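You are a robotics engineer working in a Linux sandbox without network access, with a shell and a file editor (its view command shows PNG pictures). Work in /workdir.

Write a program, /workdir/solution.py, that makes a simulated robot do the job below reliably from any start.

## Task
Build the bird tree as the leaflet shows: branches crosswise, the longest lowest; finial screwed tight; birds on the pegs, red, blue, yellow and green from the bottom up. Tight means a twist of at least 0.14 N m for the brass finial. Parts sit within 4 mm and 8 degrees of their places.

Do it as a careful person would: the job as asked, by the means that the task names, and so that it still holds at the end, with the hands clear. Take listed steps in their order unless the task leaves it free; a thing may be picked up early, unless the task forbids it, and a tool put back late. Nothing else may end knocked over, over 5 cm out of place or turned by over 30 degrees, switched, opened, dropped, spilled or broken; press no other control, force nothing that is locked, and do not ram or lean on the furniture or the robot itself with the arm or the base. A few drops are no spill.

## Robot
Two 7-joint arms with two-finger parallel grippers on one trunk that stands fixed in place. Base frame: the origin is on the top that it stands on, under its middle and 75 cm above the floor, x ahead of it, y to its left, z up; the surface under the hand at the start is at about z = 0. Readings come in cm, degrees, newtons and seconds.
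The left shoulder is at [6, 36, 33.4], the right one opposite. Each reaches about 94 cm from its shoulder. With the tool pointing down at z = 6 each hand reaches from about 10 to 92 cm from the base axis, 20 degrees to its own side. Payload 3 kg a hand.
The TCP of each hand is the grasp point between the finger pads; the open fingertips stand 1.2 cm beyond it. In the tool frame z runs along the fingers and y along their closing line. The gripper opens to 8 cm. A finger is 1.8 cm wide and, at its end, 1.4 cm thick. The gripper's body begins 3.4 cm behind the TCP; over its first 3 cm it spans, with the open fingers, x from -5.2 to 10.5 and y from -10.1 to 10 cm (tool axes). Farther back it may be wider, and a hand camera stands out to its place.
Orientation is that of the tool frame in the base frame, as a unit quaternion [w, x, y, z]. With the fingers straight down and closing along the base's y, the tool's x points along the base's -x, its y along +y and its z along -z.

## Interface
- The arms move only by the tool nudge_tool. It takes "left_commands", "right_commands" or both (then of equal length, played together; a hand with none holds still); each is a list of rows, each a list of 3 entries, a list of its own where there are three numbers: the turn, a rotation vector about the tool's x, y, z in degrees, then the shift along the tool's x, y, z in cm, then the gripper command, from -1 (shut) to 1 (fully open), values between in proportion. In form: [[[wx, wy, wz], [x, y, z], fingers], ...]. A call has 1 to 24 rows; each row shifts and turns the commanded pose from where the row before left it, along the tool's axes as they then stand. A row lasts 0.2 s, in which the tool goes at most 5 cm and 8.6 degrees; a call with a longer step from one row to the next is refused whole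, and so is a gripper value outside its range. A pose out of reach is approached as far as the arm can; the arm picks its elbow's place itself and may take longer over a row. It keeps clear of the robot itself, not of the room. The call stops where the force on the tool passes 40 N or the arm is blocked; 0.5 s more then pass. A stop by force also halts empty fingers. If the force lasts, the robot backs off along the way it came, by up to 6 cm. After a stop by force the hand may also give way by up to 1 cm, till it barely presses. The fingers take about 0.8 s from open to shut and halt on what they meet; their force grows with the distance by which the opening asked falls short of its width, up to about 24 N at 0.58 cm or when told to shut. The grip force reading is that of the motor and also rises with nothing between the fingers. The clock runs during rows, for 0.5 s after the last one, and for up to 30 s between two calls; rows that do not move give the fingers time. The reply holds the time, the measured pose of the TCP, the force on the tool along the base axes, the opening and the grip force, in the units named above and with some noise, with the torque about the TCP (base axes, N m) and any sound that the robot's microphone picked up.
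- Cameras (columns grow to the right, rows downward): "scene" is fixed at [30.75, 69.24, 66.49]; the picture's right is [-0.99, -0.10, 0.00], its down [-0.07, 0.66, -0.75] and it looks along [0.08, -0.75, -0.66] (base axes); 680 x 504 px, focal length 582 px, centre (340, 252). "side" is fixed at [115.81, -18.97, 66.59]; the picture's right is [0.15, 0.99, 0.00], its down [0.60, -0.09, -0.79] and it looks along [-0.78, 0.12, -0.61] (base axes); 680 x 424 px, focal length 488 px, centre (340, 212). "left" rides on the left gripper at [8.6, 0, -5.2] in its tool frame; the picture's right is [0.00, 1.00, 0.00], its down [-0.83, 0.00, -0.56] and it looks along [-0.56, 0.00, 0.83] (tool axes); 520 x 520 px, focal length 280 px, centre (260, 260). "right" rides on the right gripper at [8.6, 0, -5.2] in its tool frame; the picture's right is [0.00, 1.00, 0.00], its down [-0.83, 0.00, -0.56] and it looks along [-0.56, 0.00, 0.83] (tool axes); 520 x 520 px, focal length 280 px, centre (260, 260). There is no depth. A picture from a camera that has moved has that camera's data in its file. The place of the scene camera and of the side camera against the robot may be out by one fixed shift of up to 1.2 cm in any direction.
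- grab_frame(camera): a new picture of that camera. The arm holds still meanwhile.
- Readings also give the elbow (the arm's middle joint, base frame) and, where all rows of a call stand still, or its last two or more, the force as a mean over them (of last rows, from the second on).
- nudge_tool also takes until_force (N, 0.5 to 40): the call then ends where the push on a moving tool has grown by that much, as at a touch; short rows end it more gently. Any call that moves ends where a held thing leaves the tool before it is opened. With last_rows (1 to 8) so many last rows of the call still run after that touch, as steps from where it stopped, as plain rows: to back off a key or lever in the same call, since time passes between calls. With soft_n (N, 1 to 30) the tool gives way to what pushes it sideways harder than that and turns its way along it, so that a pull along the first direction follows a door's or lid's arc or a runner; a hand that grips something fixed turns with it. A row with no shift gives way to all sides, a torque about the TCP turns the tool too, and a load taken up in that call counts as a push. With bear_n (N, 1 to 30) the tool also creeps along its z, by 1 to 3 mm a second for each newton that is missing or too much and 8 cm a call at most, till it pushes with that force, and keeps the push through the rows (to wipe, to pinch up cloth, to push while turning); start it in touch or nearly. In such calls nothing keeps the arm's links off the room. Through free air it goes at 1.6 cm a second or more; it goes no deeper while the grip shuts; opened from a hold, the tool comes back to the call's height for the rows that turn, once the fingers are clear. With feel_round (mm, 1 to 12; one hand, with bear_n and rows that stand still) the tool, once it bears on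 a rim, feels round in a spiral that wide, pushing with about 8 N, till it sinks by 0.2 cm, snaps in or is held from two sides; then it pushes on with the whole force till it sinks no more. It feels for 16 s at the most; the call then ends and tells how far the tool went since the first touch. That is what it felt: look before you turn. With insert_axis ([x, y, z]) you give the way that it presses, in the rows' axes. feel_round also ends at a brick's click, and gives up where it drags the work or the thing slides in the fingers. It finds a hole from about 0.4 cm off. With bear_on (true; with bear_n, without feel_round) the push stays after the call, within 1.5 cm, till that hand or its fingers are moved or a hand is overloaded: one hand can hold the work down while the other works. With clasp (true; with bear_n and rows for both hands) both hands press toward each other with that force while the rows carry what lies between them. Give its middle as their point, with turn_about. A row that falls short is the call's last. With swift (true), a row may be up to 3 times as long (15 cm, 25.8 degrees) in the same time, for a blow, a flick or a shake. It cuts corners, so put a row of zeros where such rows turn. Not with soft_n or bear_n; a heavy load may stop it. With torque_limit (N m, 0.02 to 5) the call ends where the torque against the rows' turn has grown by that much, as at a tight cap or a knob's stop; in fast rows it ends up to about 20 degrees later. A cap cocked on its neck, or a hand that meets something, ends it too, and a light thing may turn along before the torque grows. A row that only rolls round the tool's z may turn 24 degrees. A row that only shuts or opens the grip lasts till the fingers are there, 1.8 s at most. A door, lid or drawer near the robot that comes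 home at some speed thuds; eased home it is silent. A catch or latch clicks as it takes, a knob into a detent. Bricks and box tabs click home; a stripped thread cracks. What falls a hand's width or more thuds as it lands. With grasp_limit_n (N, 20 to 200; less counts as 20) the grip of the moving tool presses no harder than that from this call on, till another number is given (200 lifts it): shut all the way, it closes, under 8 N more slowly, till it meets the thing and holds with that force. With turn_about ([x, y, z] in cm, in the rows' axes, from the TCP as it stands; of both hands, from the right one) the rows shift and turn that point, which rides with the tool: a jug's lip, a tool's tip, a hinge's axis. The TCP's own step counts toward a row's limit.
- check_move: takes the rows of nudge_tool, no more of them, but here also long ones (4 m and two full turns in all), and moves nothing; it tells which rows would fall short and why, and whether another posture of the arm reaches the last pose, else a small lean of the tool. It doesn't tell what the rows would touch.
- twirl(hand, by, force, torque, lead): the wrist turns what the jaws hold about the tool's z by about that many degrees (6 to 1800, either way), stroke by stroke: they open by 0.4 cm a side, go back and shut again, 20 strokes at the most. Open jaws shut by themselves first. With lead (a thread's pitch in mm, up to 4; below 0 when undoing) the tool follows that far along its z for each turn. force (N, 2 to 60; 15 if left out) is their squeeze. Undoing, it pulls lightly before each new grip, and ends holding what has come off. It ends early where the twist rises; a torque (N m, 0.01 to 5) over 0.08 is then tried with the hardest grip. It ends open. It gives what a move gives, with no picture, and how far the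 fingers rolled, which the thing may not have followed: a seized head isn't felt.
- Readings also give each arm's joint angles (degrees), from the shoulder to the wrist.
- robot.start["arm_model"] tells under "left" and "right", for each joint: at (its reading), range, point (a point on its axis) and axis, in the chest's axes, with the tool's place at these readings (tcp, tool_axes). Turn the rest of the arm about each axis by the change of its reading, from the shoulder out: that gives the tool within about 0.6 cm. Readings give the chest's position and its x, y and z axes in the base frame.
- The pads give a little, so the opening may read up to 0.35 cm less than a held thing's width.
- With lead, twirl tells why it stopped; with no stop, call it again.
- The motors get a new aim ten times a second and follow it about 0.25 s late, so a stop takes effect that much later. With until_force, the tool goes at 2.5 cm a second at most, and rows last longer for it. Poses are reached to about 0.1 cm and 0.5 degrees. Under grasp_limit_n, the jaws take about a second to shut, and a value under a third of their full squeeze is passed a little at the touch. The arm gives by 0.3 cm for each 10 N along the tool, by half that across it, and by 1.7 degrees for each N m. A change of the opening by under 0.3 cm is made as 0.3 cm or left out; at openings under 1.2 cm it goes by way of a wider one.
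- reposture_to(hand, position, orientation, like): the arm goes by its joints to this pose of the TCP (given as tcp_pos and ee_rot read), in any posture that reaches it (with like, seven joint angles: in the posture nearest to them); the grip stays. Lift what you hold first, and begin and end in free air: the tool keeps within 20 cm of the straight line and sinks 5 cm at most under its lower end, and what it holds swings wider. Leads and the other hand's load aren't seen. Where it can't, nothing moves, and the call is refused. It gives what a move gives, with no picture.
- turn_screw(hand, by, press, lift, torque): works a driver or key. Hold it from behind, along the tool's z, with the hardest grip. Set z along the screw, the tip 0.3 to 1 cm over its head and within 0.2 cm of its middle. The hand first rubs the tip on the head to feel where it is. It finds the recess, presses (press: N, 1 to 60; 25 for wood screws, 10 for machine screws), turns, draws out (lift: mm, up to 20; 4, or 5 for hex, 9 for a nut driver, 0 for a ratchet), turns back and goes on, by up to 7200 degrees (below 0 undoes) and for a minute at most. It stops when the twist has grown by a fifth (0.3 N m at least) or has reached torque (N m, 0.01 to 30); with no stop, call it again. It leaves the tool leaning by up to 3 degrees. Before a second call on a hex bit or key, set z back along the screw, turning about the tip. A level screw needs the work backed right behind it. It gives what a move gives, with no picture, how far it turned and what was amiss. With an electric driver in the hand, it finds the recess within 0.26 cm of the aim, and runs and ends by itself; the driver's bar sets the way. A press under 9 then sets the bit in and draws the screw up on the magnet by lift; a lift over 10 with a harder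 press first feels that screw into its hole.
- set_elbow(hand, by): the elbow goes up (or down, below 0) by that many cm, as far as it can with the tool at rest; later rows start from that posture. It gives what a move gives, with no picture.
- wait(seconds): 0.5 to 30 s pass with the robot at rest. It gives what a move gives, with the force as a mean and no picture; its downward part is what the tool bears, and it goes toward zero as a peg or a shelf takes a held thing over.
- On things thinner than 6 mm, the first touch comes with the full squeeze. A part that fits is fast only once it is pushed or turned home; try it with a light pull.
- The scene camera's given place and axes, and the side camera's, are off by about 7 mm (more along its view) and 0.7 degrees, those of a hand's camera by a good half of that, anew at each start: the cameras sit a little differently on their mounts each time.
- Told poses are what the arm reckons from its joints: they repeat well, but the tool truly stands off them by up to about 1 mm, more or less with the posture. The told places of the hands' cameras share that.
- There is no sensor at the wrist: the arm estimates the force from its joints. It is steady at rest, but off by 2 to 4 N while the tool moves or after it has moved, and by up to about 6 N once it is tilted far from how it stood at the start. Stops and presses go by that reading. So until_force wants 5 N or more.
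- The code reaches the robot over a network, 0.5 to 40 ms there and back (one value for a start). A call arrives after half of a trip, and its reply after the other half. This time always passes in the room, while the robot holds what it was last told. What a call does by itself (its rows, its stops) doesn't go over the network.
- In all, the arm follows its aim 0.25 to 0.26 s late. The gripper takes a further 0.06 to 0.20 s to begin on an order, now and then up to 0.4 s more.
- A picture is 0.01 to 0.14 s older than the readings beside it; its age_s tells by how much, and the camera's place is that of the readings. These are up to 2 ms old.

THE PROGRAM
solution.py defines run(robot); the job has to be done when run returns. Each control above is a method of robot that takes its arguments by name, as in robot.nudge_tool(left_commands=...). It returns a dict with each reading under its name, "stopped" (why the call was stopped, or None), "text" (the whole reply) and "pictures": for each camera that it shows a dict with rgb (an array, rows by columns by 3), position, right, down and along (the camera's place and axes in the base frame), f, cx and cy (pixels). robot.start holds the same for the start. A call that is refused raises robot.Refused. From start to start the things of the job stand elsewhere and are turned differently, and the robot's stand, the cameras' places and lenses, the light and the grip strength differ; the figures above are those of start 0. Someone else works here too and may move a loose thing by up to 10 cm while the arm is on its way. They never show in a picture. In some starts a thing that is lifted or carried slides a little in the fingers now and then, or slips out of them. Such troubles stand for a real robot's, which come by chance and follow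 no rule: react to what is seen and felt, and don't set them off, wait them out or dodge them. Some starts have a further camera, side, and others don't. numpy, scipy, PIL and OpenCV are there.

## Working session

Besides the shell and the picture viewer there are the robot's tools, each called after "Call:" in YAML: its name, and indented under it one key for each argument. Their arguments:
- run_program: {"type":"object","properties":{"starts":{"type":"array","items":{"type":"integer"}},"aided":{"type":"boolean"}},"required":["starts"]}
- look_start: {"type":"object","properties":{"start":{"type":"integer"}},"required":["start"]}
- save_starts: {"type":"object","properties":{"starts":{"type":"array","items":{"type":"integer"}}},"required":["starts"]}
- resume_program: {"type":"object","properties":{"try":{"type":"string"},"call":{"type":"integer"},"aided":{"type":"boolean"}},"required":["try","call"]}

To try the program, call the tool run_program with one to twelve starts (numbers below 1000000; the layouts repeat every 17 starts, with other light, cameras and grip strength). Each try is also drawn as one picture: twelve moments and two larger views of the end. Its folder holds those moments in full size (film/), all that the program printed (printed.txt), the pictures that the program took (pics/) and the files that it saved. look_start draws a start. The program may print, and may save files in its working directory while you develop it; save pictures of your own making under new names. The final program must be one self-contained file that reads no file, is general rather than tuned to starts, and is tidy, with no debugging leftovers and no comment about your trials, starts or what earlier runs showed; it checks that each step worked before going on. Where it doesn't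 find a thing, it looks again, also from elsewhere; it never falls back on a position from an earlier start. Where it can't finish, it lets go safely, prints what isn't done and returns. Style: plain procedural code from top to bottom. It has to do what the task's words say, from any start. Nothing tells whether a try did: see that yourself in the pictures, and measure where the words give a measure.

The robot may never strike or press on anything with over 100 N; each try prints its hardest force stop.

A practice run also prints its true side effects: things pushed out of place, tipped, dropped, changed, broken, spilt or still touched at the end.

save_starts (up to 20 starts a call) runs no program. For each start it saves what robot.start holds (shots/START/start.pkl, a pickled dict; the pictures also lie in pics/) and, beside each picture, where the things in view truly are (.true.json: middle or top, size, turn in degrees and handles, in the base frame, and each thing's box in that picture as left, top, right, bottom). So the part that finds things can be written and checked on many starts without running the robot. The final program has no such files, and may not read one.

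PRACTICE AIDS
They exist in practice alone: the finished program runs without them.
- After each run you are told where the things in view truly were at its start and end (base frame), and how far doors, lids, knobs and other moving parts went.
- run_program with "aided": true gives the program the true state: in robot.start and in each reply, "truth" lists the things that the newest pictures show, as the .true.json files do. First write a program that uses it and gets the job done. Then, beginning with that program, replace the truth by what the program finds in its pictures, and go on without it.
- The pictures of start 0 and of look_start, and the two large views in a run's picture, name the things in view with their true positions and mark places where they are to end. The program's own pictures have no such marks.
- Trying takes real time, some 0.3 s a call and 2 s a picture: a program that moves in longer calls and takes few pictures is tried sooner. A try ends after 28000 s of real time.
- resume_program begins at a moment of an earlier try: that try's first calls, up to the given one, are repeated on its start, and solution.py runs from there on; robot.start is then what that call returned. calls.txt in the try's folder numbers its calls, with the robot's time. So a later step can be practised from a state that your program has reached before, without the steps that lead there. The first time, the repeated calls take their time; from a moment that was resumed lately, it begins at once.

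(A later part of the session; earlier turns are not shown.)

```bash
cd /workdir; cat src/h_plan.py
```

```text
# ---------------------------------------------------------------- where each part belongs

JAW_ROOM, LOOK_BACK, AIM_BACK, STEP_ASIDE, LONGEST_SLIDE, SHALLOW = 0.6, 7.0, 4.0, 2.2, 7.0, 5.0


def mate_of(part):
    """The thing that a part goes into or onto."""
    if part.kind in BIRD_COLOURS:
        return [other for other in job.parts if other.kind == "branch"][part.level]
    return job.base if part.kind == "stem" else job.parts[0]


def seats(part):
    """The poses in which a part is in its place, and how far above them it begins to go on."""
    mate, quarters = mate_of(part).pose, [turn("z", angle) for angle in range(0, 360, 90)]
    if part.kind == "stem":
        return mate @ shift(z=STEM_FOOT) @ np.array(quarters), BASE_TOP - STEM_FOOT
    if part.kind in BIRD_COLOURS:
        forward = turn("z", heading_of(job.site[:, 0]) - heading_of(mate[:, 0]))
        pegs = [mate @ peg @ forward for peg in mate_of(part).shape.pegs]
        perched = [other.pose[:3, 3] for other in job.parts if other.kind == part.kind and other.built and other is not part]
        return np.array([peg for peg in pegs if all(norm(peg[:3, 3] - foot) > 4 for foot in perched)]), PEG_HEIGHT
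    height = BASE_TOP - STEM_FOOT + part.level * (SPACER_HEIGHT + BRANCH_THICKNESS)
    turns = [turn("z", angle) for angle in range(0, 360, 15)]
    if part.kind == "finial":
        height = STEM_WOOD
    elif part.kind == "branch":
        height, turns = height + SPACER_HEIGHT, quarters[1 - part.level % 2::2]
    else:
        turns = turns[::2] + [about @ shift(z=SPACER_HEIGHT) @ turn("x", 180) for about in turns[::2]]
    return mate @ shift(z=height) @ np.array(turns), STEM_LENGTH - height


# ---------------------------------------------------------------- choosing a grasp

def stem_grasps():
    """Each grasp is: how the part turns as the jaws close, the tool's pose on it then, its width there and a cost."""
    for roll, z, side, pitch, back in product((-14, -7, 0, 7, 14), (7, 10, 13), range(0, 360, 90), range(-120, -50, 10), (0.2, 0.5, 0.8)):
        yield (turn("z", roll), shift(z=z) @ pointing(side, pitch) @ shift(z=-back), 1.18,
               abs(roll) / 25 + abs(z - 10) / 10 + abs(pitch + 70) / 60 + back)


def branch_grasps(shape):
    """By the hub, across an arm, over an arm's faces when it lies on its side, or by a peg."""
    spots = [x for x in (0, -2.7, 2.7, -4.5, 4.5, -6.5, 6.5) if abs(x) < shape.outline[0]]
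    holds = [(shift(x, 0, z), 1.8 if x else 2.8, abs(x) / 4 + z - 1.4) for x in spots for z in (1.4, 1.7)]
    holds += [(shift(x, 0, 0.5) @ turn("x", side) @ shift(z=z), 1.0, abs(x) / 4 + z + 1)
              for x in spots if 0 < abs(x) < shape.outline[0] - 1.5 for side in (-90, 90) for z in (0, 0.6, 1.2)]
    for roll, (hold, width, cost), side, pitch in product((0, -9, 9, -18, 18), holds, (0, 180), range(-50, 40, 10)):
        yield shift(z=0.5) @ turn("x", roll) @ shift(z=-0.5), hold @ pointing(side, pitch), width, cost + abs(roll) / 22
    for peg, side in product(shape.pegs, range(45, 405, 45)):
        yield np.eye(4), peg @ shift(z=1.55) @ pointing(side), 0.36, SHALLOW + 2 * abs(np.cos(np.radians(side)))


def round_grasps(width, holds, step):
    """Across the axis, at some heights on it and with the tool drawn back by some way."""
    for (z, back), side, pitch in product(holds, np.arange(0, 360, step), np.arange(-180, 180, 7.5)):
        yield (np.eye(4), shift(z=z) @ pointing(side, pitch) @ shift(z=-back), width,
               back / 2 + abs(z - holds[0][0]) / 3 + SHALLOW * (back > 1))


def end_grasps(length):
    """From end to end, for a part that lies against something."""
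    for side, flip, pitch, back in product(range(0, 360, 15), (0, 180), (-30, 0, 20), (0.1, 0.6)):
        yield np.eye(4), shift(z=length / 2) @ turn("z", side) @ turn("x", 90) @ pointing(flip, pitch) @ shift(z=-back), length, SHALLOW + 0.5


def bird_grasps(shape):
    """By the body where the fingers miss the tail, from tail to breast, or by the head."""
    body = list(round_grasps(2.75, [(1.1, 0.35), (1.1, 0.7), (1.4, 0.45), (0.65, 0.1), (1.1, 1.15), (0.65, 1.15)], 7.5))
    gap = least_gap(inv(np.array([grasp[1] for grasp in body])), clustered(skin(shape.boxes[2], 0.2)), finger_boxes(2.75))
    yield from (grasp for grasp, room in zip(body, gap) if room > 0.08)
    for off, flip, pitch, back in product(np.arange(-22.5, 23, 7.5), (90, 270), np.arange(-60, 61, 7.5), (0, 0.4)):
        yield (np.eye(4), shift(-0.4, 0, 1.85) @ turn("z", off) @ turn("y", -7) @ pointing(flip, pitch) @ shift(z=-back), 3.5,
               1 + abs(off) / 12 + back)
    for side, flip, pitch in product(range(-45, 46, 15), (0, 180), range(-30, 31, 15)):
        yield np.eye(4), shift(0.3, 0, 2.84) @ pointing(side + flip, pitch) @ shift(z=-0.75), 1.74, SHALLOW + 1 + abs(pitch) / 60
    yield from end_grasps(3.7)


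def grasps_of(part):
    """A table of the grasps in which the hand is clear of the part itself.

    Those that cost SHALLOW or more are only good for moving it to a better spot.
    """
    shape = part.shape
    if not hasattr(shape, "grasps"):
        if part.kind == "spacer":
            found = [*round_grasps(3.0, [(1.6, 0.1), (2.2, 0.1), (1.0, 0.1), (1.6, 0.6), (2.2, 0.6), (1.6, 1.1)], 30), *end_grasps(3.2)]
        elif part.kind == "finial":
            found = round_grasps(2.42, [(0.8, 0.3), (0.8, 0.65), (1.35, 0.4), (0.8, 1.05), (0.8, 1.35), (1.5, 1.05)], 15)
        else:
            found = stem_grasps() if part.kind == "stem" else branch_grasps(shape) if part.kind == "branch" else bird_grasps(shape)
        roll, tool, width, cost = map(np.array, zip(*found))
        clear = np.min([least_gap(tool, job.body[hand], shape.boxes) for hand in HANDS], 0) > 0.35
        shape.grasps = np.rec.fromarrays([roll @ tool, tool, width, cost], dtype=[
            ("taken", float, (4, 4)), ("held", float, (4, 4)), ("width", float), ("cost", float)])[clear]
    return shape.grasps


def room_for(hand, part, tools, widths, steps):
    """The least room that the opened hand has at some poses, each shifted by some steps along its own axes.

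    Below zero it has too little. The part that it works on is not in its way, and once
    that is in the hand a little less room will do.
    """
    boxes, room, slack = obstacles(hand, part), np.full(len(tools), 2.0), 0.15 * (part.hand is not None)
    ground, things = boxes[:len(job.ground)], boxes[len(job.ground):]
    for width in np.unique(widths):
        fingers = clustered(finger_points(width + JAW_ROOM))
        for step, (cloud, near, margin, gain) in product(steps, [(fingers, ground, 0.12, 20), (job.body[hand], ground, 0.3, 2),
                                                                 (job.body[hand], things, 0.6, 1), (fingers, things, 0.25, 2)]):
            some = np.flatnonzero((widths == width) & (room > 0))
            room[some] = np.minimum(room[some], gain * (least_gap(tools[some] @ shift(*step), cloud, near) - margin + slack))
    return room


def way_out(back):
    """The steps by which the hand backs off a part and looks at it from either side."""
    return [(0, 0, -z) for z in np.arange(0, back, 2)] + [(0, side * STEP_ASIDE, -back) for side in (-1, 1)]


def tightness(room):
    return np.where(room > 0, 0.35 / (np.abs(room) + 0.25), np.inf)


def with_reach(hand, tools, cost):
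    """Costs of tool poses with that of the arm's posture added, infinite where it does not get there."""
    cost, some = np.array(cost, float), np.flatnonzero(np.isfinite(cost))
    if len(some):
        keys = np.hstack([np.round(tools[some, :3, 3] / 4), np.round(tools[some, :3, :2].reshape(-1, 6) * 4)])
        _, first, alike = np.unique(keys + 0.0, axis=0, return_index=True, return_inverse=True)
        cost[some] += best_postures(hand, tools[some[first]])[1][alike.ravel()]
    return cost


def ground_costs(hand, part, tools, widths):
    """What it costs to take up or put down a part with the tool at some poses."""
    cost = np.full(len(tools), np.inf)
    down = np.flatnonzero(tools[:, 2, 2] < -0.45)
    cost[down] = tightness(room_for(hand, part, tools[down], widths[down], way_out(LOOK_BACK))) + 1 + tools[down, 2, 2]
    return with_reach(hand, tools, cost)


def raised(tools, seat, height):
    """Tool poses shifted along the way in which a part goes onto its seat."""
    tools = np.array(tools)
    tools[..., :3, 3] += np.multiply.outer(height, seat[:3, 2])
    return tools


def mount_costs(hand, part, held, widths):
    """For each way to hold a part and each of its seats: the cost, and how high above the seat it is let go."""
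    poses, entry = seats(part)
    tools = (poses @ held[:, None]).reshape(-1, 4, 4)
    keys = np.column_stack([tools[:, :3].reshape(-1, 12), np.repeat(widths, len(poses))]).round(2)
    _, first, alike = np.unique(keys + 0.0, axis=0, return_index=True, return_inverse=True)
    tools, widths = tools[first], np.repeat(widths, len(poses))[first]
    room, drop = np.where(tools[:, 2, 2] < 0.2, 2.5, -1.0), np.full(len(tools), np.inf)
    if part.kind == "finial":
        room[tools[:, :3, 2] @ poses[0, :3, 2] > -0.9985] = -1
    some = np.flatnonzero(room > 0)
    room[some] = room_for(hand, part, raised(tools[some], poses[0], entry + 0.7), widths[some], way_out(AIM_BACK))
    cost = np.full(len(tools), np.inf)
    highest = min(LONGEST_SLIDE, max(entry - 3, 0)) if part.kind in ("spacer", "branch") else 0.5 * (part.kind == "finial")
    for height in sorted({*np.arange(0, entry, 1.0), highest})[::-1]:
        some = np.flatnonzero(room > 0)
        lowered = raised(tools[some], poses[0], height)
        room[some] = np.minimum(room[some], room_for(hand, part, lowered, widths[some], [(0, 0, 0)]))
        if height <= highest:
            here = tightness(np.minimum(room[some], room_for(hand, part, lowered, widths[some], way_out(AIM_BACK)[1:])))
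            better = here + 0.15 * height < cost[some]
            cost[some[better]], drop[some[better]] = here[better] + 0.15 * height, height
    cost = with_reach(hand, raised(tools, poses[0], entry), cost + 0.8 * np.maximum(0.5 - tools[:, 2, 0], 0))
    return cost[alike].reshape(len(held), -1), drop[alike].reshape(len(held), -1)


def free_spots(part):
    """Clear places on the board, well apart from each other, the roomiest first."""
    spots = apply(job.site, floor_grid(np.array([-9.0, -4, 0, 4, 10.5]), np.arange(-38.0, 39, 4), BOARD_TOP).reshape(-1, 3))
    room = gaps(spots[:, None] + [(0, 0, 2), (0, 0, 8)], obstacles("left", part)[2:]).min(1)
    merit = np.where(room > 4, np.minimum(room, 11) - norm(spots[:, :2] - (48, 0), axis=1) / 7, -np.inf)
    chosen = []
    while len(chosen) < 3 and np.isfinite(merit.max()):
        chosen.append(spots[merit.argmax()])
        merit[norm(spots - chosen[-1], axis=1) < 9] = -np.inf
    return chosen


def stances(part, spot):
    """Ways to stand a part upright on a spot, and what it then costs to mount it from there."""
    key = tuple(spot.round())
    if "mounting" not in job.worked_out:
        grasps = grasps_of(part)
        grasps = grasps[(grasps.held[:, 2, 2] < -0.6) & (grasps.cost < SHALLOW)]
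        grasps = grasps[room_for("left", part, shift(*spot) @ grasps.taken, grasps.width, [(0, 0, 0)]) > 0]
        job.worked_out["mounting"] = [(hand, grasps, mount_costs(hand, part, grasps.held, grasps.width)[0].min(1) + grasps.cost)
                                      for hand in HANDS]
    if key not in job.worked_out:
        poses = np.array([shift(*spot) @ turn("z", angle) for angle in range(0, 360, 30)])
        cost = np.full(len(poses), np.inf)
        for hand, grasps, mounting in job.worked_out["mounting"]:
            best = np.argsort(mounting)[:min(25, np.isfinite(mounting).sum())]
            tools = (poses[:, None] @ grasps.taken[best]).reshape(-1, 4, 4)
            taking = ground_costs(hand, part, tools, np.tile(grasps.width[best], len(poses)))
            cost = np.minimum(cost, (taking.reshape(len(poses), len(best)) + mounting[best]).min(1, initial=np.inf))
        job.worked_out[key] = poses, cost
    return job.worked_out[key]


def standing_costs(hand, part, held, widths, spot):
    """For each way to hold a part: the least cost to stand it on a spot, and the tool's pose for that.

    A part that is let go a little tilted rights itself.
    """
    poses, costs = stances(part, spot)
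    best, chosen = np.full(len(held), np.inf), np.array(held)
    for tilt in (0, -6, 6, -12, 12, -18, 18):
        some = np.flatnonzero(best > 2 + costs.min() + abs(tilt) / 6)
        if len(some) and (tilt == 0 or not part.shape.outline[0]):
            tools = poses[:, None] @ np.array([spin(tilt * tool[:3, 1]) @ tool for tool in held[some]])
            tools[..., 2, 3] += spot[2] + 0.05 - apply(tools[0] @ inv(held[some]), part.shape.corners)[..., 2].min(1)
            cost = ground_costs(hand, part, tools.reshape(-1, 4, 4), np.tile(widths[some], len(poses)))
            cost = cost.reshape(len(poses), -1) + costs[:, None] + abs(tilt) / 6
            better = cost.min(0) < best[some]
            best[some[better]] = cost.min(0)[better]
            chosen[some[better]] = tools[cost.argmin(0), np.arange(len(some))][better]
    return best, chosen


def laying_costs(hand, part, held, widths, spot):
    """For each way to hold a part: the least cost to put it on a spot the way it lay, and the tool's pose for that."""
    lying = part.pose.copy()
    lying[:3, 3] = 0
    poses = grounded(part, [spot], [turn("z", angle) @ lying for angle in range(0, 360, 30)])[0]
    poses[:, 2, 3] += 0.15 - 0.7 * (part.kind == "stem")
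    tools = poses[:, None] @ held
    cost = ground_costs(hand, part, tools.reshape(-1, 4, 4), np.tile(widths, len(poses))).reshape(len(poses), -1)
    if part.shape.outline[0]:
        body = clustered(np.vstack([skin(box, 1) for box in part.shape.boxes]))
        cost[least_gap(poses, body, obstacles(hand, part)[2:]) < 2] = np.inf
    return cost.min(0), tools[cost.argmin(0), np.arange(len(held))]


def stopovers(part):
    """The ways to put a part down for a new grasp, the better ones first."""
    spots = free_spots(part)
    return [(standing_costs, spot) for spot in spots if part.kind != "stem"] + [(laying_costs, spot) for spot in spots]


def choose_grasp(part, hands, like=None):
    """The hand and grasp with which a loose part gets onto its seat, or else onto a spot from which it does.

    With like, only grasps that are turned much like that pose count.
    """
    options = []
    for hand in hands:
        grasps = grasps_of(part)
        if like is not None:
            grasps = grasps[norm(rotation_between(like, part.pose @ grasps.taken), axis=1) < 20]
        cost = ground_costs(hand, part, part.pose @ grasps.taken, grasps.width) + grasps.cost
        options.append((hand, grasps[np.isfinite(cost)], cost[np.isfinite(cost)]))
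    for costs_there, spot in [(None, None)] + stopovers(part):
        best = (np.inf, None, None)
        for hand, grasps, cost in options:
            if costs_there is None:
                some = np.flatnonzero(grasps.cost < SHALLOW)
            else:
                some = np.argsort(cost + 5 * (costs_there is standing_costs) * np.maximum(grasps.held[:, 2, 2], -0.75))[:40]
            if len(some):
                grasps = grasps[some]
                cost = cost[some] + (costs_there(hand, part, grasps.held, grasps.width, spot)[0] if costs_there
                                     else mount_costs(hand, part, grasps.held, grasps.width)[0].min(1))
                best = min(best, (cost.min(), hand, grasps[cost.argmin()]), key=lambda option: option[0])
        if np.isfinite(best[0]):
            job.debug_plan = (best[0], costs_there, spot)
            return best[1:]
    return None, None
```

```bash
cd /workdir; cat src/d_see.py src/e_fit.py
```

```text
# ---------------------------------------------------------------- pictures

# Hue from and to, saturation from and to, least brightness.
COLOURS = {"red": (-12, 11, 0.5, 1, 35), "blue": (200, 228, 0.36, 1, 25), "yellow": (35, 60, 0.5, 1, 35),
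           "green": (95, 145, 0.26, 1, 20), "finial": (34, 60, 0.33, 1, 25), "spacer": (22, 40, 0.16, 0.52, 62),
           "stem": (23, 37, 0.36, 0.7, 62), "branch": (-35, 24, 0.1, 0.62, 25)}


def as_view(camera, picture):
    """A picture with its camera's told pose; that of a hand's camera is corrected by job.lens."""
    told = shift(*picture["position"])
    left, _, right = np.linalg.svd(np.stack([picture["right"], picture["down"], picture["along"]], 1))
    told[:3, :3] = left @ right
    rgb = cv2.GaussianBlur(np.asarray(picture["rgb"], np.float32), (0, 0), 0.7)
    view = SimpleNamespace(camera=camera, told=told, focal=picture["f"], rgb=rgb, kinds={},
                           centre=np.array([picture["cx"], picture["cy"]]) - 0.5, free=np.ones(rgb.shape[:2], bool))
    if camera in HANDS:
        view.tool = told @ inv(CAMERA_MOUNT)
        view.tool[:3, 3] = job.now[camera + "_tcp_pos"]
        view.told, view.opening = view.tool @ CAMERA_MOUNT, job.now[camera + "_width"]
        mask_gripper(view)
    return view


def look(camera):
    return as_view(camera, call("grab_frame", camera=camera)["pictures"][camera])


def eye_of(view):
    return view.told @ job.lens.get(view.camera, np.eye(4))


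def project(view, points, eye=None):
    local = apply(inv(eye_of(view) if eye is None else eye), points)
    return local[..., :2] / np.maximum(local[..., 2:], 0.5) * view.focal + view.centre


def pick_pixels(image, pixels, outside=0):
    """The image's values at the nearest pixels."""
    column, row = np.moveaxis(np.rint(pixels).astype(int), -1, 0)
    inside = (column >= 0) & (column < image.shape[1]) & (row >= 0) & (row < image.shape[0])
    values = image[np.where(inside, row, 0), np.where(inside, column, 0)]
    values[~inside] = outside
    return values


def paint_hull(mask, pixels):
    hull = cv2.convexHull(np.rint(np.clip(pixels, -3000, 3000) * 8).astype(np.int32))
    cv2.fillConvexPoly(mask, hull, 1, shift=3)


def mask_gripper(view):
    """Leaves out the pixels of a hand's picture that its own fingers and body cover."""
    mask = np.zeros(view.rgb.shape[:2], np.uint8)
    for box in finger_boxes(view.opening + 0.1) + [block((-2, -10, -5), (2, 10, -3.5))]:
        paint_hull(mask, project(view, apply(view.tool, skin(box, 30))))
    view.free = cv2.dilate(mask, np.ones((7, 7), np.uint8)) == 0


def floor_grid(xs, ys, z):
    return np.stack(np.broadcast_arrays(xs[:, None], ys[None, :], z), -1).astype(float)


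def board_colour(view):
    """Where a picture has the board's greyish teal, judged against the picture's own whites."""
    rgb = cv2.GaussianBlur(view.rgb, (0, 0), 1.5) + 4
    light = rgb.mean(2)
    whites = rgb[(light > np.percentile(light, 75)) & (rgb.max(2) < 252)]
    red, green, blue = np.moveaxis(np.log(rgb / np.median(whites / whites[:, 1:2], 0)), -1, 0)
    return (red - green < -0.05) & (red - green > -0.3) & (np.abs(blue - green - 0.03) < 0.12)


def locate_board(views):
    """The rough pose of the board's middle on the table, x away from the robot, and how well it matches."""
    xs, ys = np.arange(-10.0, 110), np.arange(-90.0, 90)
    grid = floor_grid(xs, ys, BOARD_TOP)
    teal = np.any([pick_pixels(board_colour(view) & view.free, project(view, grid)) for view in views], 0)
    offsets = floor_grid(np.arange(-50.0, 51), np.arange(-50.0, 51), 0)
    best = (-np.inf, None)
    for heading in np.arange(-90, 90, 1.5):
        x, y, _ = np.moveaxis(np.abs(apply(turn("z", -heading), offsets)), -1, 0)
        face = (x < BOARD_HALF[0] - 0.6) & (y < BOARD_HALF[1] - 0.6) & (np.maximum(x, y) > BASE_HALF + 1)
        weights = np.where(face, 1.0, -1.0 * ((x < BOARD_HALF[0] + 4) & (y < BOARD_HALF[1] + 4))) / face.sum()
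        match = cv2.filter2D(teal.astype(np.float32), -1, weights.astype(np.float32), borderType=cv2.BORDER_CONSTANT)
        i, j = np.unravel_index(match.argmax(), match.shape)
        if match[i, j] > best[0]:
            away = np.cos(np.radians(heading - heading_of((xs[i], ys[j])))) > 0
            best = (match[i, j], shift(xs[i], ys[j]) @ turn("z", heading if away else heading + 180))
    return best[1], best[0]


def balance_colours(hand, views):
    """Notes the colour cast of a hand's camera, as it shows on the board."""
    grid = apply(job.site, floor_grid(np.arange(-12.0, 12), np.arange(-42.0, 42), BOARD_TOP))
    colours = np.vstack([pick_pixels(view.rgb, project(view, grid))[pick_pixels(view.free, project(view, grid))]
                         for view in views]) + 1
    job.cast[hand] = (np.median(colours / colours[:, 1:2], 0) / (0.89, 1, 1.02)).astype(np.float32)


def kind_mask(view, kind):
    """Where a picture has the colour of a kind of part."""
    if not view.kinds:
        hue, strength, light = np.moveaxis(cv2.cvtColor(view.rgb / job.cast[view.camera], cv2.COLOR_RGB2HSV), -1, 0)
        hue = (hue + 60) % 360 - 60
        view.kinds = {name: (hue > first) & (hue < last) & (strength > weakest) & (strength < strongest) & (light > dark)
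                      for name, (first, last, weakest, strongest, dark) in COLOURS.items()}
        holes = ndimage.label(~view.kinds["spacer"])[0]
        view.kinds["spacer"] |= np.bincount(holes.ravel())[holes] < 2500
    return view.kinds[kind]


# ---------------------------------------------------------------- fitting a shape to pictures

CHROMA = (2.0 * np.eye(3) - 0.45).astype(np.float32)


def box_planes(box):
    frame, half, rounding = box
    normals = np.vstack([frame[:3, :3].T, -frame[:3, :3].T])
    return np.column_stack([normals, -normals @ frame[:3, 3] - np.tile(half + 0.8 * rounding, 2)])


def crossing(points, eye, planes):
    """Whether the sight lines through some points meet a convex piece, and whether in front of them."""
    depth = points @ planes[:, :3].T + planes[:, 3]
    rate = (eye - points) @ planes[:, :3].T
    along = -depth / np.where(np.abs(rate) < 1e-9, 1e-9, rate)
    enter, leave = np.where(rate < 0, along, -np.inf).max(1), np.where(rate >= 0, along, np.inf).min(1)
    meets = (enter < leave) & (enter < 1)
    return meets, meets & (leave > 0.002)


def visible_edges(shape, view, seen, covers):
    """The shape's edge points that show when it has the pose seen in the camera's frame.

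    Gives them with their outward directions in the picture, the pixels of edge that each
    stands for, and whether each lies on the outline.
    """
    eye = inv(seen)[:3, 3]
    front, other_front = ((facing * (eye - shape.point)).sum(1) > 0 for facing in (shape.facing, shape.other_facing))
    index = np.flatnonzero((front != other_front) | (shape.crease & front))
    point, outline = shape.point[index], (front != other_front)[index]
    pixel = project(view, point, inv(seen))
    run = project(view, point + 0.1 * shape.run[index], inv(seen)) - pixel
    normal = run[:, ::-1] * (1, -1) / (norm(run, axis=1, keepdims=True) + 1e-9)
    outward = shape.facing[index] + shape.other_facing[index]
    normal *= np.where(((project(view, point + 0.01 * outward, inv(seen)) - pixel) * normal).sum(1) < 0, -1, 1)[:, None]
    shows = (apply(seen, point)[:, 2] > 2) & pick_pixels(view.free, pixel)
    for piece, planes in enumerate(shape.planes):
        meets, hides = crossing(point, eye, planes)
        shows &= ~hides | (shape.piece[index] == piece)
        outline &= ~meets | (shape.piece[index] == piece)
    for box in covers:
        shows &= ~crossing(apply(seen, point), np.zeros(3), box_planes(box))[1]
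    weight = np.minimum(10 * norm(run, axis=1), 8) * shape.stress[index]
    return point[shows], normal[shows], weight[shows], outline[shows]


def edge_peaks(view, pixel, normal, outline, reach, kind):
    """Along each line, where the picture's four likeliest edges lie, and how likely each is."""
    offsets = np.arange(-reach - 3, reach + 3.1, 0.5)
    lines = (pixel[:, None] + offsets[:, None] * normal[:, None]).astype(np.float32)
    colour = cv2.remap(view.rgb, lines, None, cv2.INTER_CUBIC, borderMode=cv2.BORDER_REPLICATE)
    slope = norm((colour[:, 2:] - colour[:, :-2]) @ CHROMA, axis=2) / (colour.mean((1, 2))[:, None] + 30)
    before, peak, after = slope[:, 4:-6], slope[:, 5:-5], slope[:, 6:-4]
    score = peak ** 2 / (peak ** 2 + 0.06 ** 2) * ((peak > before) & (peak >= after))
    place = offsets[6:-6] + 0.25 * (before - after) / np.minimum(before - 2 * peak + after, -1e-6)
    if kind is not None:
        own = cv2.remap(kind_mask(view, kind).astype(np.float32), lines, None, cv2.INTER_LINEAR)
        inside, outside = (own[:, :-12] + own[:, 2:-10]) / 2, (own[:, 12:] + own[:, 10:-2]) / 2
        score *= np.where(outline[:, None], (0.55 + 0.45 * inside) * (1 - 0.4 * outside), 1)
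    best = np.argsort(-score, 1)[:, :4]
    return np.take_along_axis(place, best, 1), np.take_along_axis(score, best, 1)


def measure_edges(shape, placing, guess, views, kind, covers, reach):
    """For all edge points in all views: the edges found, their scores and weights, and how they move with the guess."""
    found = []
    for view in views:
        seen = placing(guess, view)
        point, normal, weight, outline = visible_edges(shape, view, seen, covers(view))
        if len(point) > 3:
            pixel = project(view, point, inv(seen))
            nudged = np.array([placing(guess + step, view) for step in 0.01 * np.eye(len(guess))])
            motion = ((project(view, point, inv(nudged)) - pixel) * normal).sum(2).T / 0.01
            span = np.clip(reach * np.percentile(norm(motion, axis=1), 80), 3, 40).round()
            found.append((*edge_peaks(view, pixel, normal, outline, span, kind), weight, motion))
    return [np.concatenate(column) for column in zip(*found)]


def search_edges(place, score, weight, motion, scale):
    """The change of the guess that brings the most edge points onto edges, by ever narrower random trials."""
    random = np.random.default_rng(0)
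    some = random.choice(len(weight), 250, p=weight / weight.sum())
    place, score, motion = (values[some].astype(np.float32) for values in (place, score, motion))
    mean, spread = np.zeros(motion.shape[1]), scale ** 2 * np.eye(motion.shape[1])
    for _ in range(6):
        trials = random.multivariate_normal(mean, spread, 400).astype(np.float32)
        trials[0] = mean
        offsets = trials @ motion.T
        width = np.maximum(0.35 * offsets.std(0), 0.9)[:, None]
        match = (score / (1 + ((offsets[..., None] - place) / width) ** 2)).max(2).mean(1)
        best = trials[np.argsort(0.002 * (trials ** 2).sum(1) - match)[:30]]
        mean, spread = best.mean(0), 1.3 * np.cov(best.T) + 1e-6 * np.eye(len(mean))
    return mean


def fit_edges(shape, placing, count, views, kind=None, covers=lambda view: ()):
    """Finds count numbers, each about 0 +- 1, for which placing(numbers, view) lays the shape on the picture's edges.

    Gives them, the share of the edges that match, and how many pixels of edge there were to match.
    """
    guess, quality, amount = np.zeros(count), 0.0, 0.0
    for reach, searching in ((2.5, True), (0.8, True), (0.2, False)):
        found = measure_edges(shape, placing, guess, views, kind, covers, reach)
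        if not found:
            return guess, 0.0, 0.0
        place, score, weight, motion = found
        change = search_edges(*found, reach / 2.5) if searching else np.zeros(count)
        for width in (2.0, 1.5, 1.0, 1.0, 0.8, 0.8):
            miss = place - (motion @ change)[:, None]
            match = score * np.exp(-0.5 * (miss / width) ** 2)
            miss, match = np.take_along_axis(miss, match.argmax(1)[:, None], 1)[:, 0], match.max(1)
            weighted = motion.T * (weight * match / 4)
            change += np.linalg.solve(weighted @ motion + np.eye(count), weighted @ miss - guess - change)
        guess, quality, amount = guess + change, weight @ match / weight.sum(), weight.sum()
    return guess, quality, amount


def nudge(numbers):
    return shift(*numbers[:3]) @ spin(numbers[3:])


def calibrate(hand, views):
    """Finds the base, and with it how the hand's camera really sits on its mount; tells how well they match."""
    shape, quality = base_shape(), 0.0
    for site_spread, lens_spread in (((1.2, 1.2, 0.1, 0, 0, 1.5), (0, 0, 0, 0, 0, 0)),
                                     ((0.3, 0.3, 0.1, 0.2, 0.2, 0.5), (0.4, 0.4, 0.5, 0.5, 0.5, 0.5)),
                                     ((0.3, 0.3, 0.1, 0.2, 0.2, 0.5), (0.3, 0.3, 0.3, 0.4, 0.4, 0.4))):
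        def placing(numbers, view):
            return inv(eye_of(view) @ nudge(numbers[6:] * lens_spread)) @ job.site @ nudge(numbers[:6] * site_spread)

        numbers, quality, _ = fit_edges(shape, placing, 12, views)
        job.lens[hand] = job.lens[hand] @ nudge(numbers[6:] * lens_spread)
        site = job.site @ nudge(numbers[:6] * site_spread)
        job.site = shift(*apply(site, np.array([[0, 0, BASE_TOP]]))[0, :2]) @ turn("z", heading_of(site[:, 0]))
    for view in views:
        mask_gripper(view)
    return quality


def covers_for(part, pose):
    """The things that may hide a part at a pose, as a function that gives them in a view's camera frame."""
    others = [other for other in job.parts if other is not part]
    size = norm(part.shape.corners - part.shape.middle, axis=1).max()
    known = {}

    def covers(view):
        if id(view) not in known:
            boxes = furniture(job.site)[:2] * (part.kind is not None) + job.leaflet
            for other in others:
                if other.hand == view.camera:
                    boxes += part_boxes(other, view.tool @ other.in_hand)
                elif other.hand is None and other.pose is not None:
                    boxes += part_boxes(other, other.pose)
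            sight, back = np.linspace(eye_of(view)[:3, 3], centre_of(part.shape, pose), 16), inv(eye_of(view))
            known[id(view)] = [(back @ box[0], box[1] - 0.06, box[2]) for box in boxes if gaps(sight, [box]).min() < size + 0.7]
        return known[id(view)]

    return covers


def centre_of(shape, pose):
    return apply(pose, shape.middle[None])[..., 0, :]


def fit_pose(shape, pose, views, spread, kind, covers):
    """Fits a shape that may be off a pose by a spread in x, y, z and in turns about them, about its middle."""
    pivot = shift(*centre_of(shape, pose))
    spread = np.array(spread, float)

    def posed(numbers):
        return pivot @ nudge(numbers * spread) @ inv(pivot) @ pose

    numbers, quality, amount = fit_edges(shape, lambda numbers, view: inv(eye_of(view)) @ posed(numbers), 6, views,
                                         kind, covers)
    return posed(numbers), quality * min(1.0, amount / 120)


def edge_match(shape, pose, views, kind, covers):
    """The share of a shape's edges that lie near edges of the pictures, with no fitting."""
    matched, amount = 0.0, 1.0
    for view in views:
        seen = inv(eye_of(view)) @ pose
        point, normal, weight, outline = visible_edges(shape, view, seen, covers(view))
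        if len(point):
            width = max(1.2, 0.12 * view.focal / norm(seen[:3, 3]))
            place, score = edge_peaks(view, project(view, point, inv(seen)), normal, outline, round(2 * width), kind)
            matched += weight @ (score * np.exp(-0.5 * (place / width) ** 2)).max(1)
            amount += weight.sum()
    return matched / amount
```

```bash
cd /workdir; cat src/f_survey.py src/g_find.py
```

```text
# ---------------------------------------------------------------- looking around

def view_poses(target, distance, headings, tilts):
    """Tool poses that show a point in the clear part of the hand's picture."""
    spot = CAMERA_MOUNT[:3, 3] + distance * turn("y", -20)[:3, 2]
    return np.array([shift(*target) @ pointing(heading, tilt) @ shift(*-spot) for heading in headings for tilt in tilts])


def open_poses(hand, poses):
    """The postures for some poses and their costs, infinite where the hand has no room."""
    postures, cost = best_postures(hand, poses)
    cost[least_gap(poses, carried_cloud(hand), obstacles(hand)) < 2] = np.inf
    return postures, cost


def look_from(hand, poses, extra_cost=0):
    """A picture from the easiest of some poses, or None if none can be reached."""
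    park(HANDS[hand == "left"])
    postures, cost = open_poses(hand, poses)
    cost += extra_cost
    for k in np.argsort(cost)[:4]:
        if np.isfinite(cost[k]):
            try:
                travel(hand, poses[k], postures[k])
                return look(hand)
            except Setback:
                continue
    return None


def views_of_base(hand):
    """Pictures of the base with the hand turned in as many different ways as come easily."""
    poses = view_poses(job.site[:3, 3] + (0, 0, BASE_TOP), 22, range(0, 360, 30), (-55, -20, 18))
    park(HANDS[hand == "left"])
    postures, cost = open_poses(hand, poses)
    chosen = [cost.argmin()]
    for _ in range(7):
        apart = np.min([norm(rotation_between(poses[k], poses), axis=1) for k in chosen], 0)
        chosen.append((apart - 20 * cost).argmax())
    views = []
    while chosen:
        k = min(chosen, key=lambda k: np.abs(postures[k] - posture(hand)).max())
        chosen.remove(k)
        views.append(look_from(hand, poses[k:k + 1]))
    return [view for view in views if view is not None]


def handiest(point):
    """The hands in the order of how easily they get above a point."""
    return sorted(HANDS, key=lambda hand: abs(norm(point[:2] - (6, 36 if hand == "left" else -36)) - 50))


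def views_of_table(spots, distance):
    """Pictures looking down on some points of the table."""
    views = []
    for spot in sorted(spots, key=lambda spot: handiest(spot)[0]):
        poses = view_poses(spot, distance, range(0, 360, 30), (-20, -32, -8))
        for hand in handiest(spot):
            view = look_from(hand, poses, np.tile((0, 0.5, 0.5), 12))
            if view is not None:
                views.append(view)
                break
    return views


def table_spots(xs, ys):
    return list(apply(job.site, floor_grid(np.array(xs), np.array(ys), 0).reshape(-1, 3)))


def get_bearings():
    """Finds the board, the base and the leaflet and calibrates the hands' cameras; gives pictures of the whole table."""
    pictures = job.robot.start["pictures"]
    job.site, match = locate_board([as_view(camera, picture) for camera, picture in pictures.items()])
    job.unseen = [block((-25, -50, -5), (25, 50, 5), job.site),
                  block((-10, -37, 0), (0, 23, 31), job.site @ shift(-14.5) @ turn("y", -30))] if match > 0.5 else []
    for hand in HANDS:
        park(hand)
    overview = [look(hand) for hand in HANDS]
    if match <= 0.5:
        job.site, match = locate_board(overview + [look(camera) for camera in pictures if camera not in HANDS])
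    views = []
    for hand in HANDS:
        close = views_of_base(hand)
        if calibrate(hand, close) < 0.5:
            raise Setback("the base was not found")
        balance_colours(hand, close)
        views += close
    table = views_of_table(table_spots((-9, 11), (-36, -18, 0, 18, 36)), 28)
    for hand in HANDS:
        calibrate(hand, [view for view in views + table + overview if view.camera == hand])
    locate_leaflet(table + overview)
    job.ground += furniture(job.site)
    job.base = SimpleNamespace(kind=None, shape=base_shape(), pose=job.site)
    return table + views

# ---------------------------------------------------------------- finding the parts

GRID_STEP = 0.4


def ground_height(points):
    """The height of the table, the board or the base under some points."""
    x, y, _ = np.moveaxis(np.abs(apply(inv(job.site), points)), -1, 0)
    on_board = (x < BOARD_HALF[0]) & (y < BOARD_HALF[1])
    return np.where(np.maximum(x, y) < BASE_HALF, BASE_TOP, BOARD_TOP * on_board)


def locate_leaflet(views):
    """Finds the leaning leaflet by the lines that frame its pictures, and notes it as an obstacle."""
    across, up = np.linspace(-20, 20, 40), np.linspace(1.5, 28.5, 24)
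    lines = [(0, y, z) for y in across for z in (0.8, 9.7, 18.5, 27.2)]
    lines += [(0, y, z) for y in (-20.2, -10.1, 0, 10.1, 20.2) for z in up if z < 27 and (z > 9.7 or y < -10 or y > 20)]
    lines = apply(turn("y", -30), np.array(lines))
    ink = []
    for view in views:
        grey = view.rgb.mean(2)
        paper = cv2.morphologyEx(grey, cv2.MORPH_CLOSE, np.ones((7, 7), np.uint8))
        ink.append(np.clip((paper - grey) / 15, 0, 1) * (paper > np.percentile(grey, 65)) * view.free)
    best = np.array([-17.5, -7.0, 0.0])
    for blur, reach, steps in ((2.5, (5, 13, 7), (21, 41, 11)), (1.0, (0.6, 0.8, 1.2), (9, 9, 9))):
        trials = np.array(list(product(*(np.linspace(b - r, b + r, n) for b, r, n in zip(best, reach, steps)))))
        frames = np.array([job.site @ shift(x, y) @ turn("z", heading) for x, y, heading in trials])
        points = apply(frames, lines)
        match = sum(pick_pixels(cv2.GaussianBlur(marks.astype(np.float32), (0, 0), blur), project(view, points)).mean(1)
                    for view, marks in zip(views, ink))
        best, frame = trials[match.argmax()], frames[match.argmax()]
    job.leaflet = [block((-3, -21.4, -1), (0.3, 21.4, 30.5), frame @ turn("y", -30))]


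def top_view(views, kind, height):
    """A grid over the table, at a height above the ground, and how much of a kind's colour the views see there."""
    grid = floor_grid(np.arange(-40, 22, GRID_STEP), np.arange(-60, 59, GRID_STEP), 0)
    grid = apply(job.site, grid)
    grid[..., 2] = ground_height(grid) + height
    seen, coloured = np.zeros((2, *grid.shape[:2]))
    for view in views:
        hidden = np.zeros(view.free.shape, np.uint8)
        for part in job.parts:
            if part.pose is not None and part.hand is None:
                for piece in part.shape.pieces[:3]:
                    paint_hull(hidden, project(view, apply(part.pose, piece)))
        free = view.free & (hidden == 0)
        pixels = project(view, grid)
        weight = pick_pixels(free, pixels) * (25 / norm(grid - eye_of(view)[:3, 3], axis=2)) ** 3
        seen += weight
        coloured += weight * pick_pixels(kind_mask(view, kind), pixels)
    return grid, (coloured / (seen + 0.15)).astype(np.float32)


def likely_places(grid, colour, outline, count):
    """The places and headings where a patch of colour best matches a part's outline, a bar with round ends."""
    half, radius = outline
    ticks = GRID_STEP * np.arange(-int((half + radius + 2) / GRID_STEP), int((half + radius + 2) / GRID_STEP) + 1)
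    headings = np.arange(0, 180, 4) if half else [0]
    matches = []
    for heading in headings:
        along, across, _ = np.moveaxis(np.abs(apply(turn("z", -heading), floor_grid(ticks, ticks, 0))), -1, 0)
        beyond = np.hypot(np.maximum(along - half, 0), across) - radius
        inside, around = beyond < 0, (beyond > 0.5) & (beyond < 1.6)
        zones = [inside, inside & (along >= half - 1), around, around & (along >= half) & (across < radius)]
        weights = sum(sign * zone / zone.sum() for sign, zone in zip((0.5, 0.5, -0.5, -0.5), zones))
        matches.append(cv2.filter2D(colour, -1, weights.astype(np.float32)))
    match, best = np.max(matches, 0), np.argmax(matches, 0)
    places = []
    while len(places) < count and match.max() > 0.17:
        peak = np.unravel_index(match.argmax(), match.shape)
        places.append((grid[peak], headings[best[peak]] + heading_of(job.site[:, 0])))
        match[norm((grid - grid[peak])[..., :2], axis=2) < 2.2 + half / 4] = 0
    return places


def attitudes(kind, heading):
    """The ways in which a part of a kind may stand, and those in which it may lie or lean."""
    if kind == "stem":
        return [turn("z", heading) @ turn("y", 90)], [turn("z", heading + 180) @ turn("y", 90)]
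    if kind == "branch":
        return [turn("z", heading)], [turn("z", heading) @ turn("x", roll) for roll in (-25, 25, -55, 55, -90, 90, 180)]
    rolls = range(0, 360, 30) if kind in BIRD_COLOURS else [0]
    leans = {"spacer": (25, 60, 90), "finial": (30, 90, 120)}.get(kind, (30, 97))
    return [turn("z", roll) for roll in rolls], \
           [turn("z", toward) @ turn("y", lean) @ turn("z", roll) for lean in leans for toward in range(0, 360, 24) for roll in rolls]


def colour_cover(pieces, poses, views, kind):
    """For each pose, the share of some pieces' outer points that the views see in a kind's colour."""
    points = np.vstack([piece.mean(0) + 0.8 * (piece[::len(piece) // 12 + 1] - piece.mean(0)) for piece in pieces])
    seen, coloured = np.zeros((2, len(poses)))
    for view in views:
        pixels = project(view, apply(poses, points))
        free = pick_pixels(view.free, pixels)
        seen += free.sum(1)
        coloured += (free & pick_pixels(kind_mask(view, kind), pixels)).sum(1)
    return coloured / (seen + 1)


def silhouette_match(shape, pose, views, kind):
    """How well the shape's silhouette and the patch of its colour there overlap, from 0 to 1."""
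    shared, either = 0.0, 1.0
    for view in views:
        pieces = [project(view, apply(pose, piece)) for piece in shape.pieces]
        band = int(0.6 * view.focal / norm(centre_of(shape, pose) - eye_of(view)[:3, 3])) + 1
        left, top = np.maximum(np.vstack(pieces).min(0).astype(int) - band, 0)
        right, bottom = np.maximum(np.vstack(pieces).max(0).astype(int) + band, 0)
        free, coloured = (image[top:bottom, left:right] for image in (view.free, kind_mask(view, kind)))
        if free.size:
            inside = np.zeros(free.shape, np.uint8)
            for piece in pieces:
                paint_hull(inside, piece - (left, top))
            near = cv2.dilate(inside, np.ones((2 * band + 1, 2 * band + 1), np.uint8)) > 0
            shared += (free & coloured & (inside > 0)).sum()
            either += (free & near & (coloured | (inside > 0))).sum()
    return shared / either


def settled(part, pose, views):
    """A loose part's pose, fitted from a guess on, and its match. A round part gets its y axis level."""
    shape, covers = part.shape, covers_for(part, pose)
    upright = lean_of(pose) < 0.1 and not shape.outline[0]
    spread = (0.25, 0.25, 0.3, 2.5, 2.5, 2) if shape.outline[0] else (0.2, 0.2, 0.1, 0, 0, 9) if upright else (0.2, 0.2, 0.2, 9, 9, 9)
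    pose, quality = fit_pose(shape, pose, views, spread, part.kind, covers)
    if part.kind == "spacer" and lean_of(pose) > 90:
        pose = pose @ shift(z=SPACER_HEIGHT) @ turn("x", 180)
    if part.kind in ROUND_KINDS:
        pose = shift(*pose[:3, 3]) @ turn("z", 0 if upright else heading_of(pose[:, 2])) @ turn("y", lean_of(pose))
    quality = np.sqrt(quality * silhouette_match(shape, pose, views, part.kind))
    if part.kind == "stem":
        quality *= 0.85 + 0.25 * colour_cover(shape.pieces[1:], pose[None], views, "finial")[0]
    elif not upright and lean_of(pose) > (100 if part.kind == "branch" else 0):
        quality *= 0.95
    corners = apply(pose, shape.corners)
    sunk = (ground_height(corners) - corners[:, 2]).max()
    return moved(pose, (0, 0, sunk if abs(sunk) < 0.3 else 0)), quality


def best_views(place, views):
    """The nearest views that show a place clearly."""
    around = place + 1.5 * np.array(list(product((-1, 1), (-1, 1), [0])))
    views = [view for view in views if pick_pixels(view.free, project(view, around)).mean() > 0.7]
    views.sort(key=lambda view: norm(eye_of(view)[:3, 3] - place))
    reach = [norm(eye_of(view)[:3, 3] - place) for view in views]
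    return [view for k, view in enumerate(views[:3]) if k < 2 or reach[k] < 1.5 * reach[0]]


def grounded(part, centres, turns):
    """The poses in which a part, turned in some ways, rests on the ground with its middle over some points."""
    shape = part.shape
    poses = np.array([shift(*centre) @ np.array(turns) @ shift(*-shape.middle) for centre in centres])
    corners = apply(poses, shape.corners[::len(shape.corners) // 100 + 1])
    poses[..., 2, 3] += (ground_height(corners) - corners[..., 2]).max(-1) + 0.7 * (part.kind == "stem")
    return poses


def fit_at(part, place, heading, views, tries=2):
    """The best fit of a part at a place and its match, tried from the attitudes that suit its colour, then its edges."""
    shape, views = part.shape, best_views(place, views)
    if len(views) < 2:
        return None, 0.0
    steps = np.array(list(product((0, -0.35, 0.35), (0, -0.35, 0.35), [0])))
    fits = []
    for group in attitudes(part.kind, heading):
        poses = grounded(part, place + steps, group)
        cover = colour_cover(shape.pieces[:3], poses.reshape(-1, 4, 4), views, part.kind).reshape(len(steps), -1)
        poses = poses[cover.argmax(0), np.arange(len(group))][np.argsort(-cover.max(0))[:20]]
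        poses = sorted(poses, key=lambda pose: -silhouette_match(shape, pose, views, part.kind))
        fits += [settled(part, pose, views) for pose in poses[:tries]]
    pose = max(fits, key=lambda fit: fit[1])[0]
    standing, lying = attitudes(part.kind, heading_of(pose[:, 2 if part.kind == "stem" else 0]))
    if part.kind in BIRD_COLOURS:
        poses = [*grounded(part, [centre_of(shape, pose)], standing)[0], *(pose @ turn("z", roll) for roll in range(15, 360, 15))]
    else:
        poses = grounded(part, [centre_of(shape, pose)], standing + lying)[0]
    covers = covers_for(part, pose)
    poses = sorted(poses, key=lambda pose: -edge_match(shape, pose, views, part.kind, covers))
    return max(fits + [settled(part, pose, views) for pose in poses[:tries]], key=lambda fit: fit[1])


def find_parts(parts, views, least=0.5):
    """Gives a pose to each of some parts that the views show; the best matches take their places first."""
    while True:
        lost, fits = [part for part in parts if part.pose is None], []
        for kind, shape in {(part.kind, id(part.shape)): (part.kind, part.shape) for part in lost}.values():
            alike = [part for part in lost if part.kind == kind and part.shape is shape]
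            grid, colour = top_view(views, kind, {"branch": 0.7, "stem": 1.2}.get(kind, 1.4))
            for place, heading in likely_places(grid, colour, shape.outline, len(alike) + 2 + 3 * (len(lost) < 4)):
                if not is_taken(place):
                    fits.append((*fit_at(alike[0], place, heading, views), alike))
        job.debug_fits = getattr(job, "debug_fits", []) + fits
        for pose, quality, alike in sorted(fits, key=lambda fit: -fit[1]):
            free = [part for part in alike if part.pose is None]
            if free and quality > least and not is_taken(centre_of(free[0].shape, pose)):
                free[0].pose, free[0].quality = pose, quality
        if all(part.pose is None for part in lost):
            return


def is_taken(place):
    taken = [box for part in job.parts if part.pose is not None and part.hand is None for box in part_boxes(part, part.pose)]
    return gaps(place[None], taken)[0] < 0.3
```

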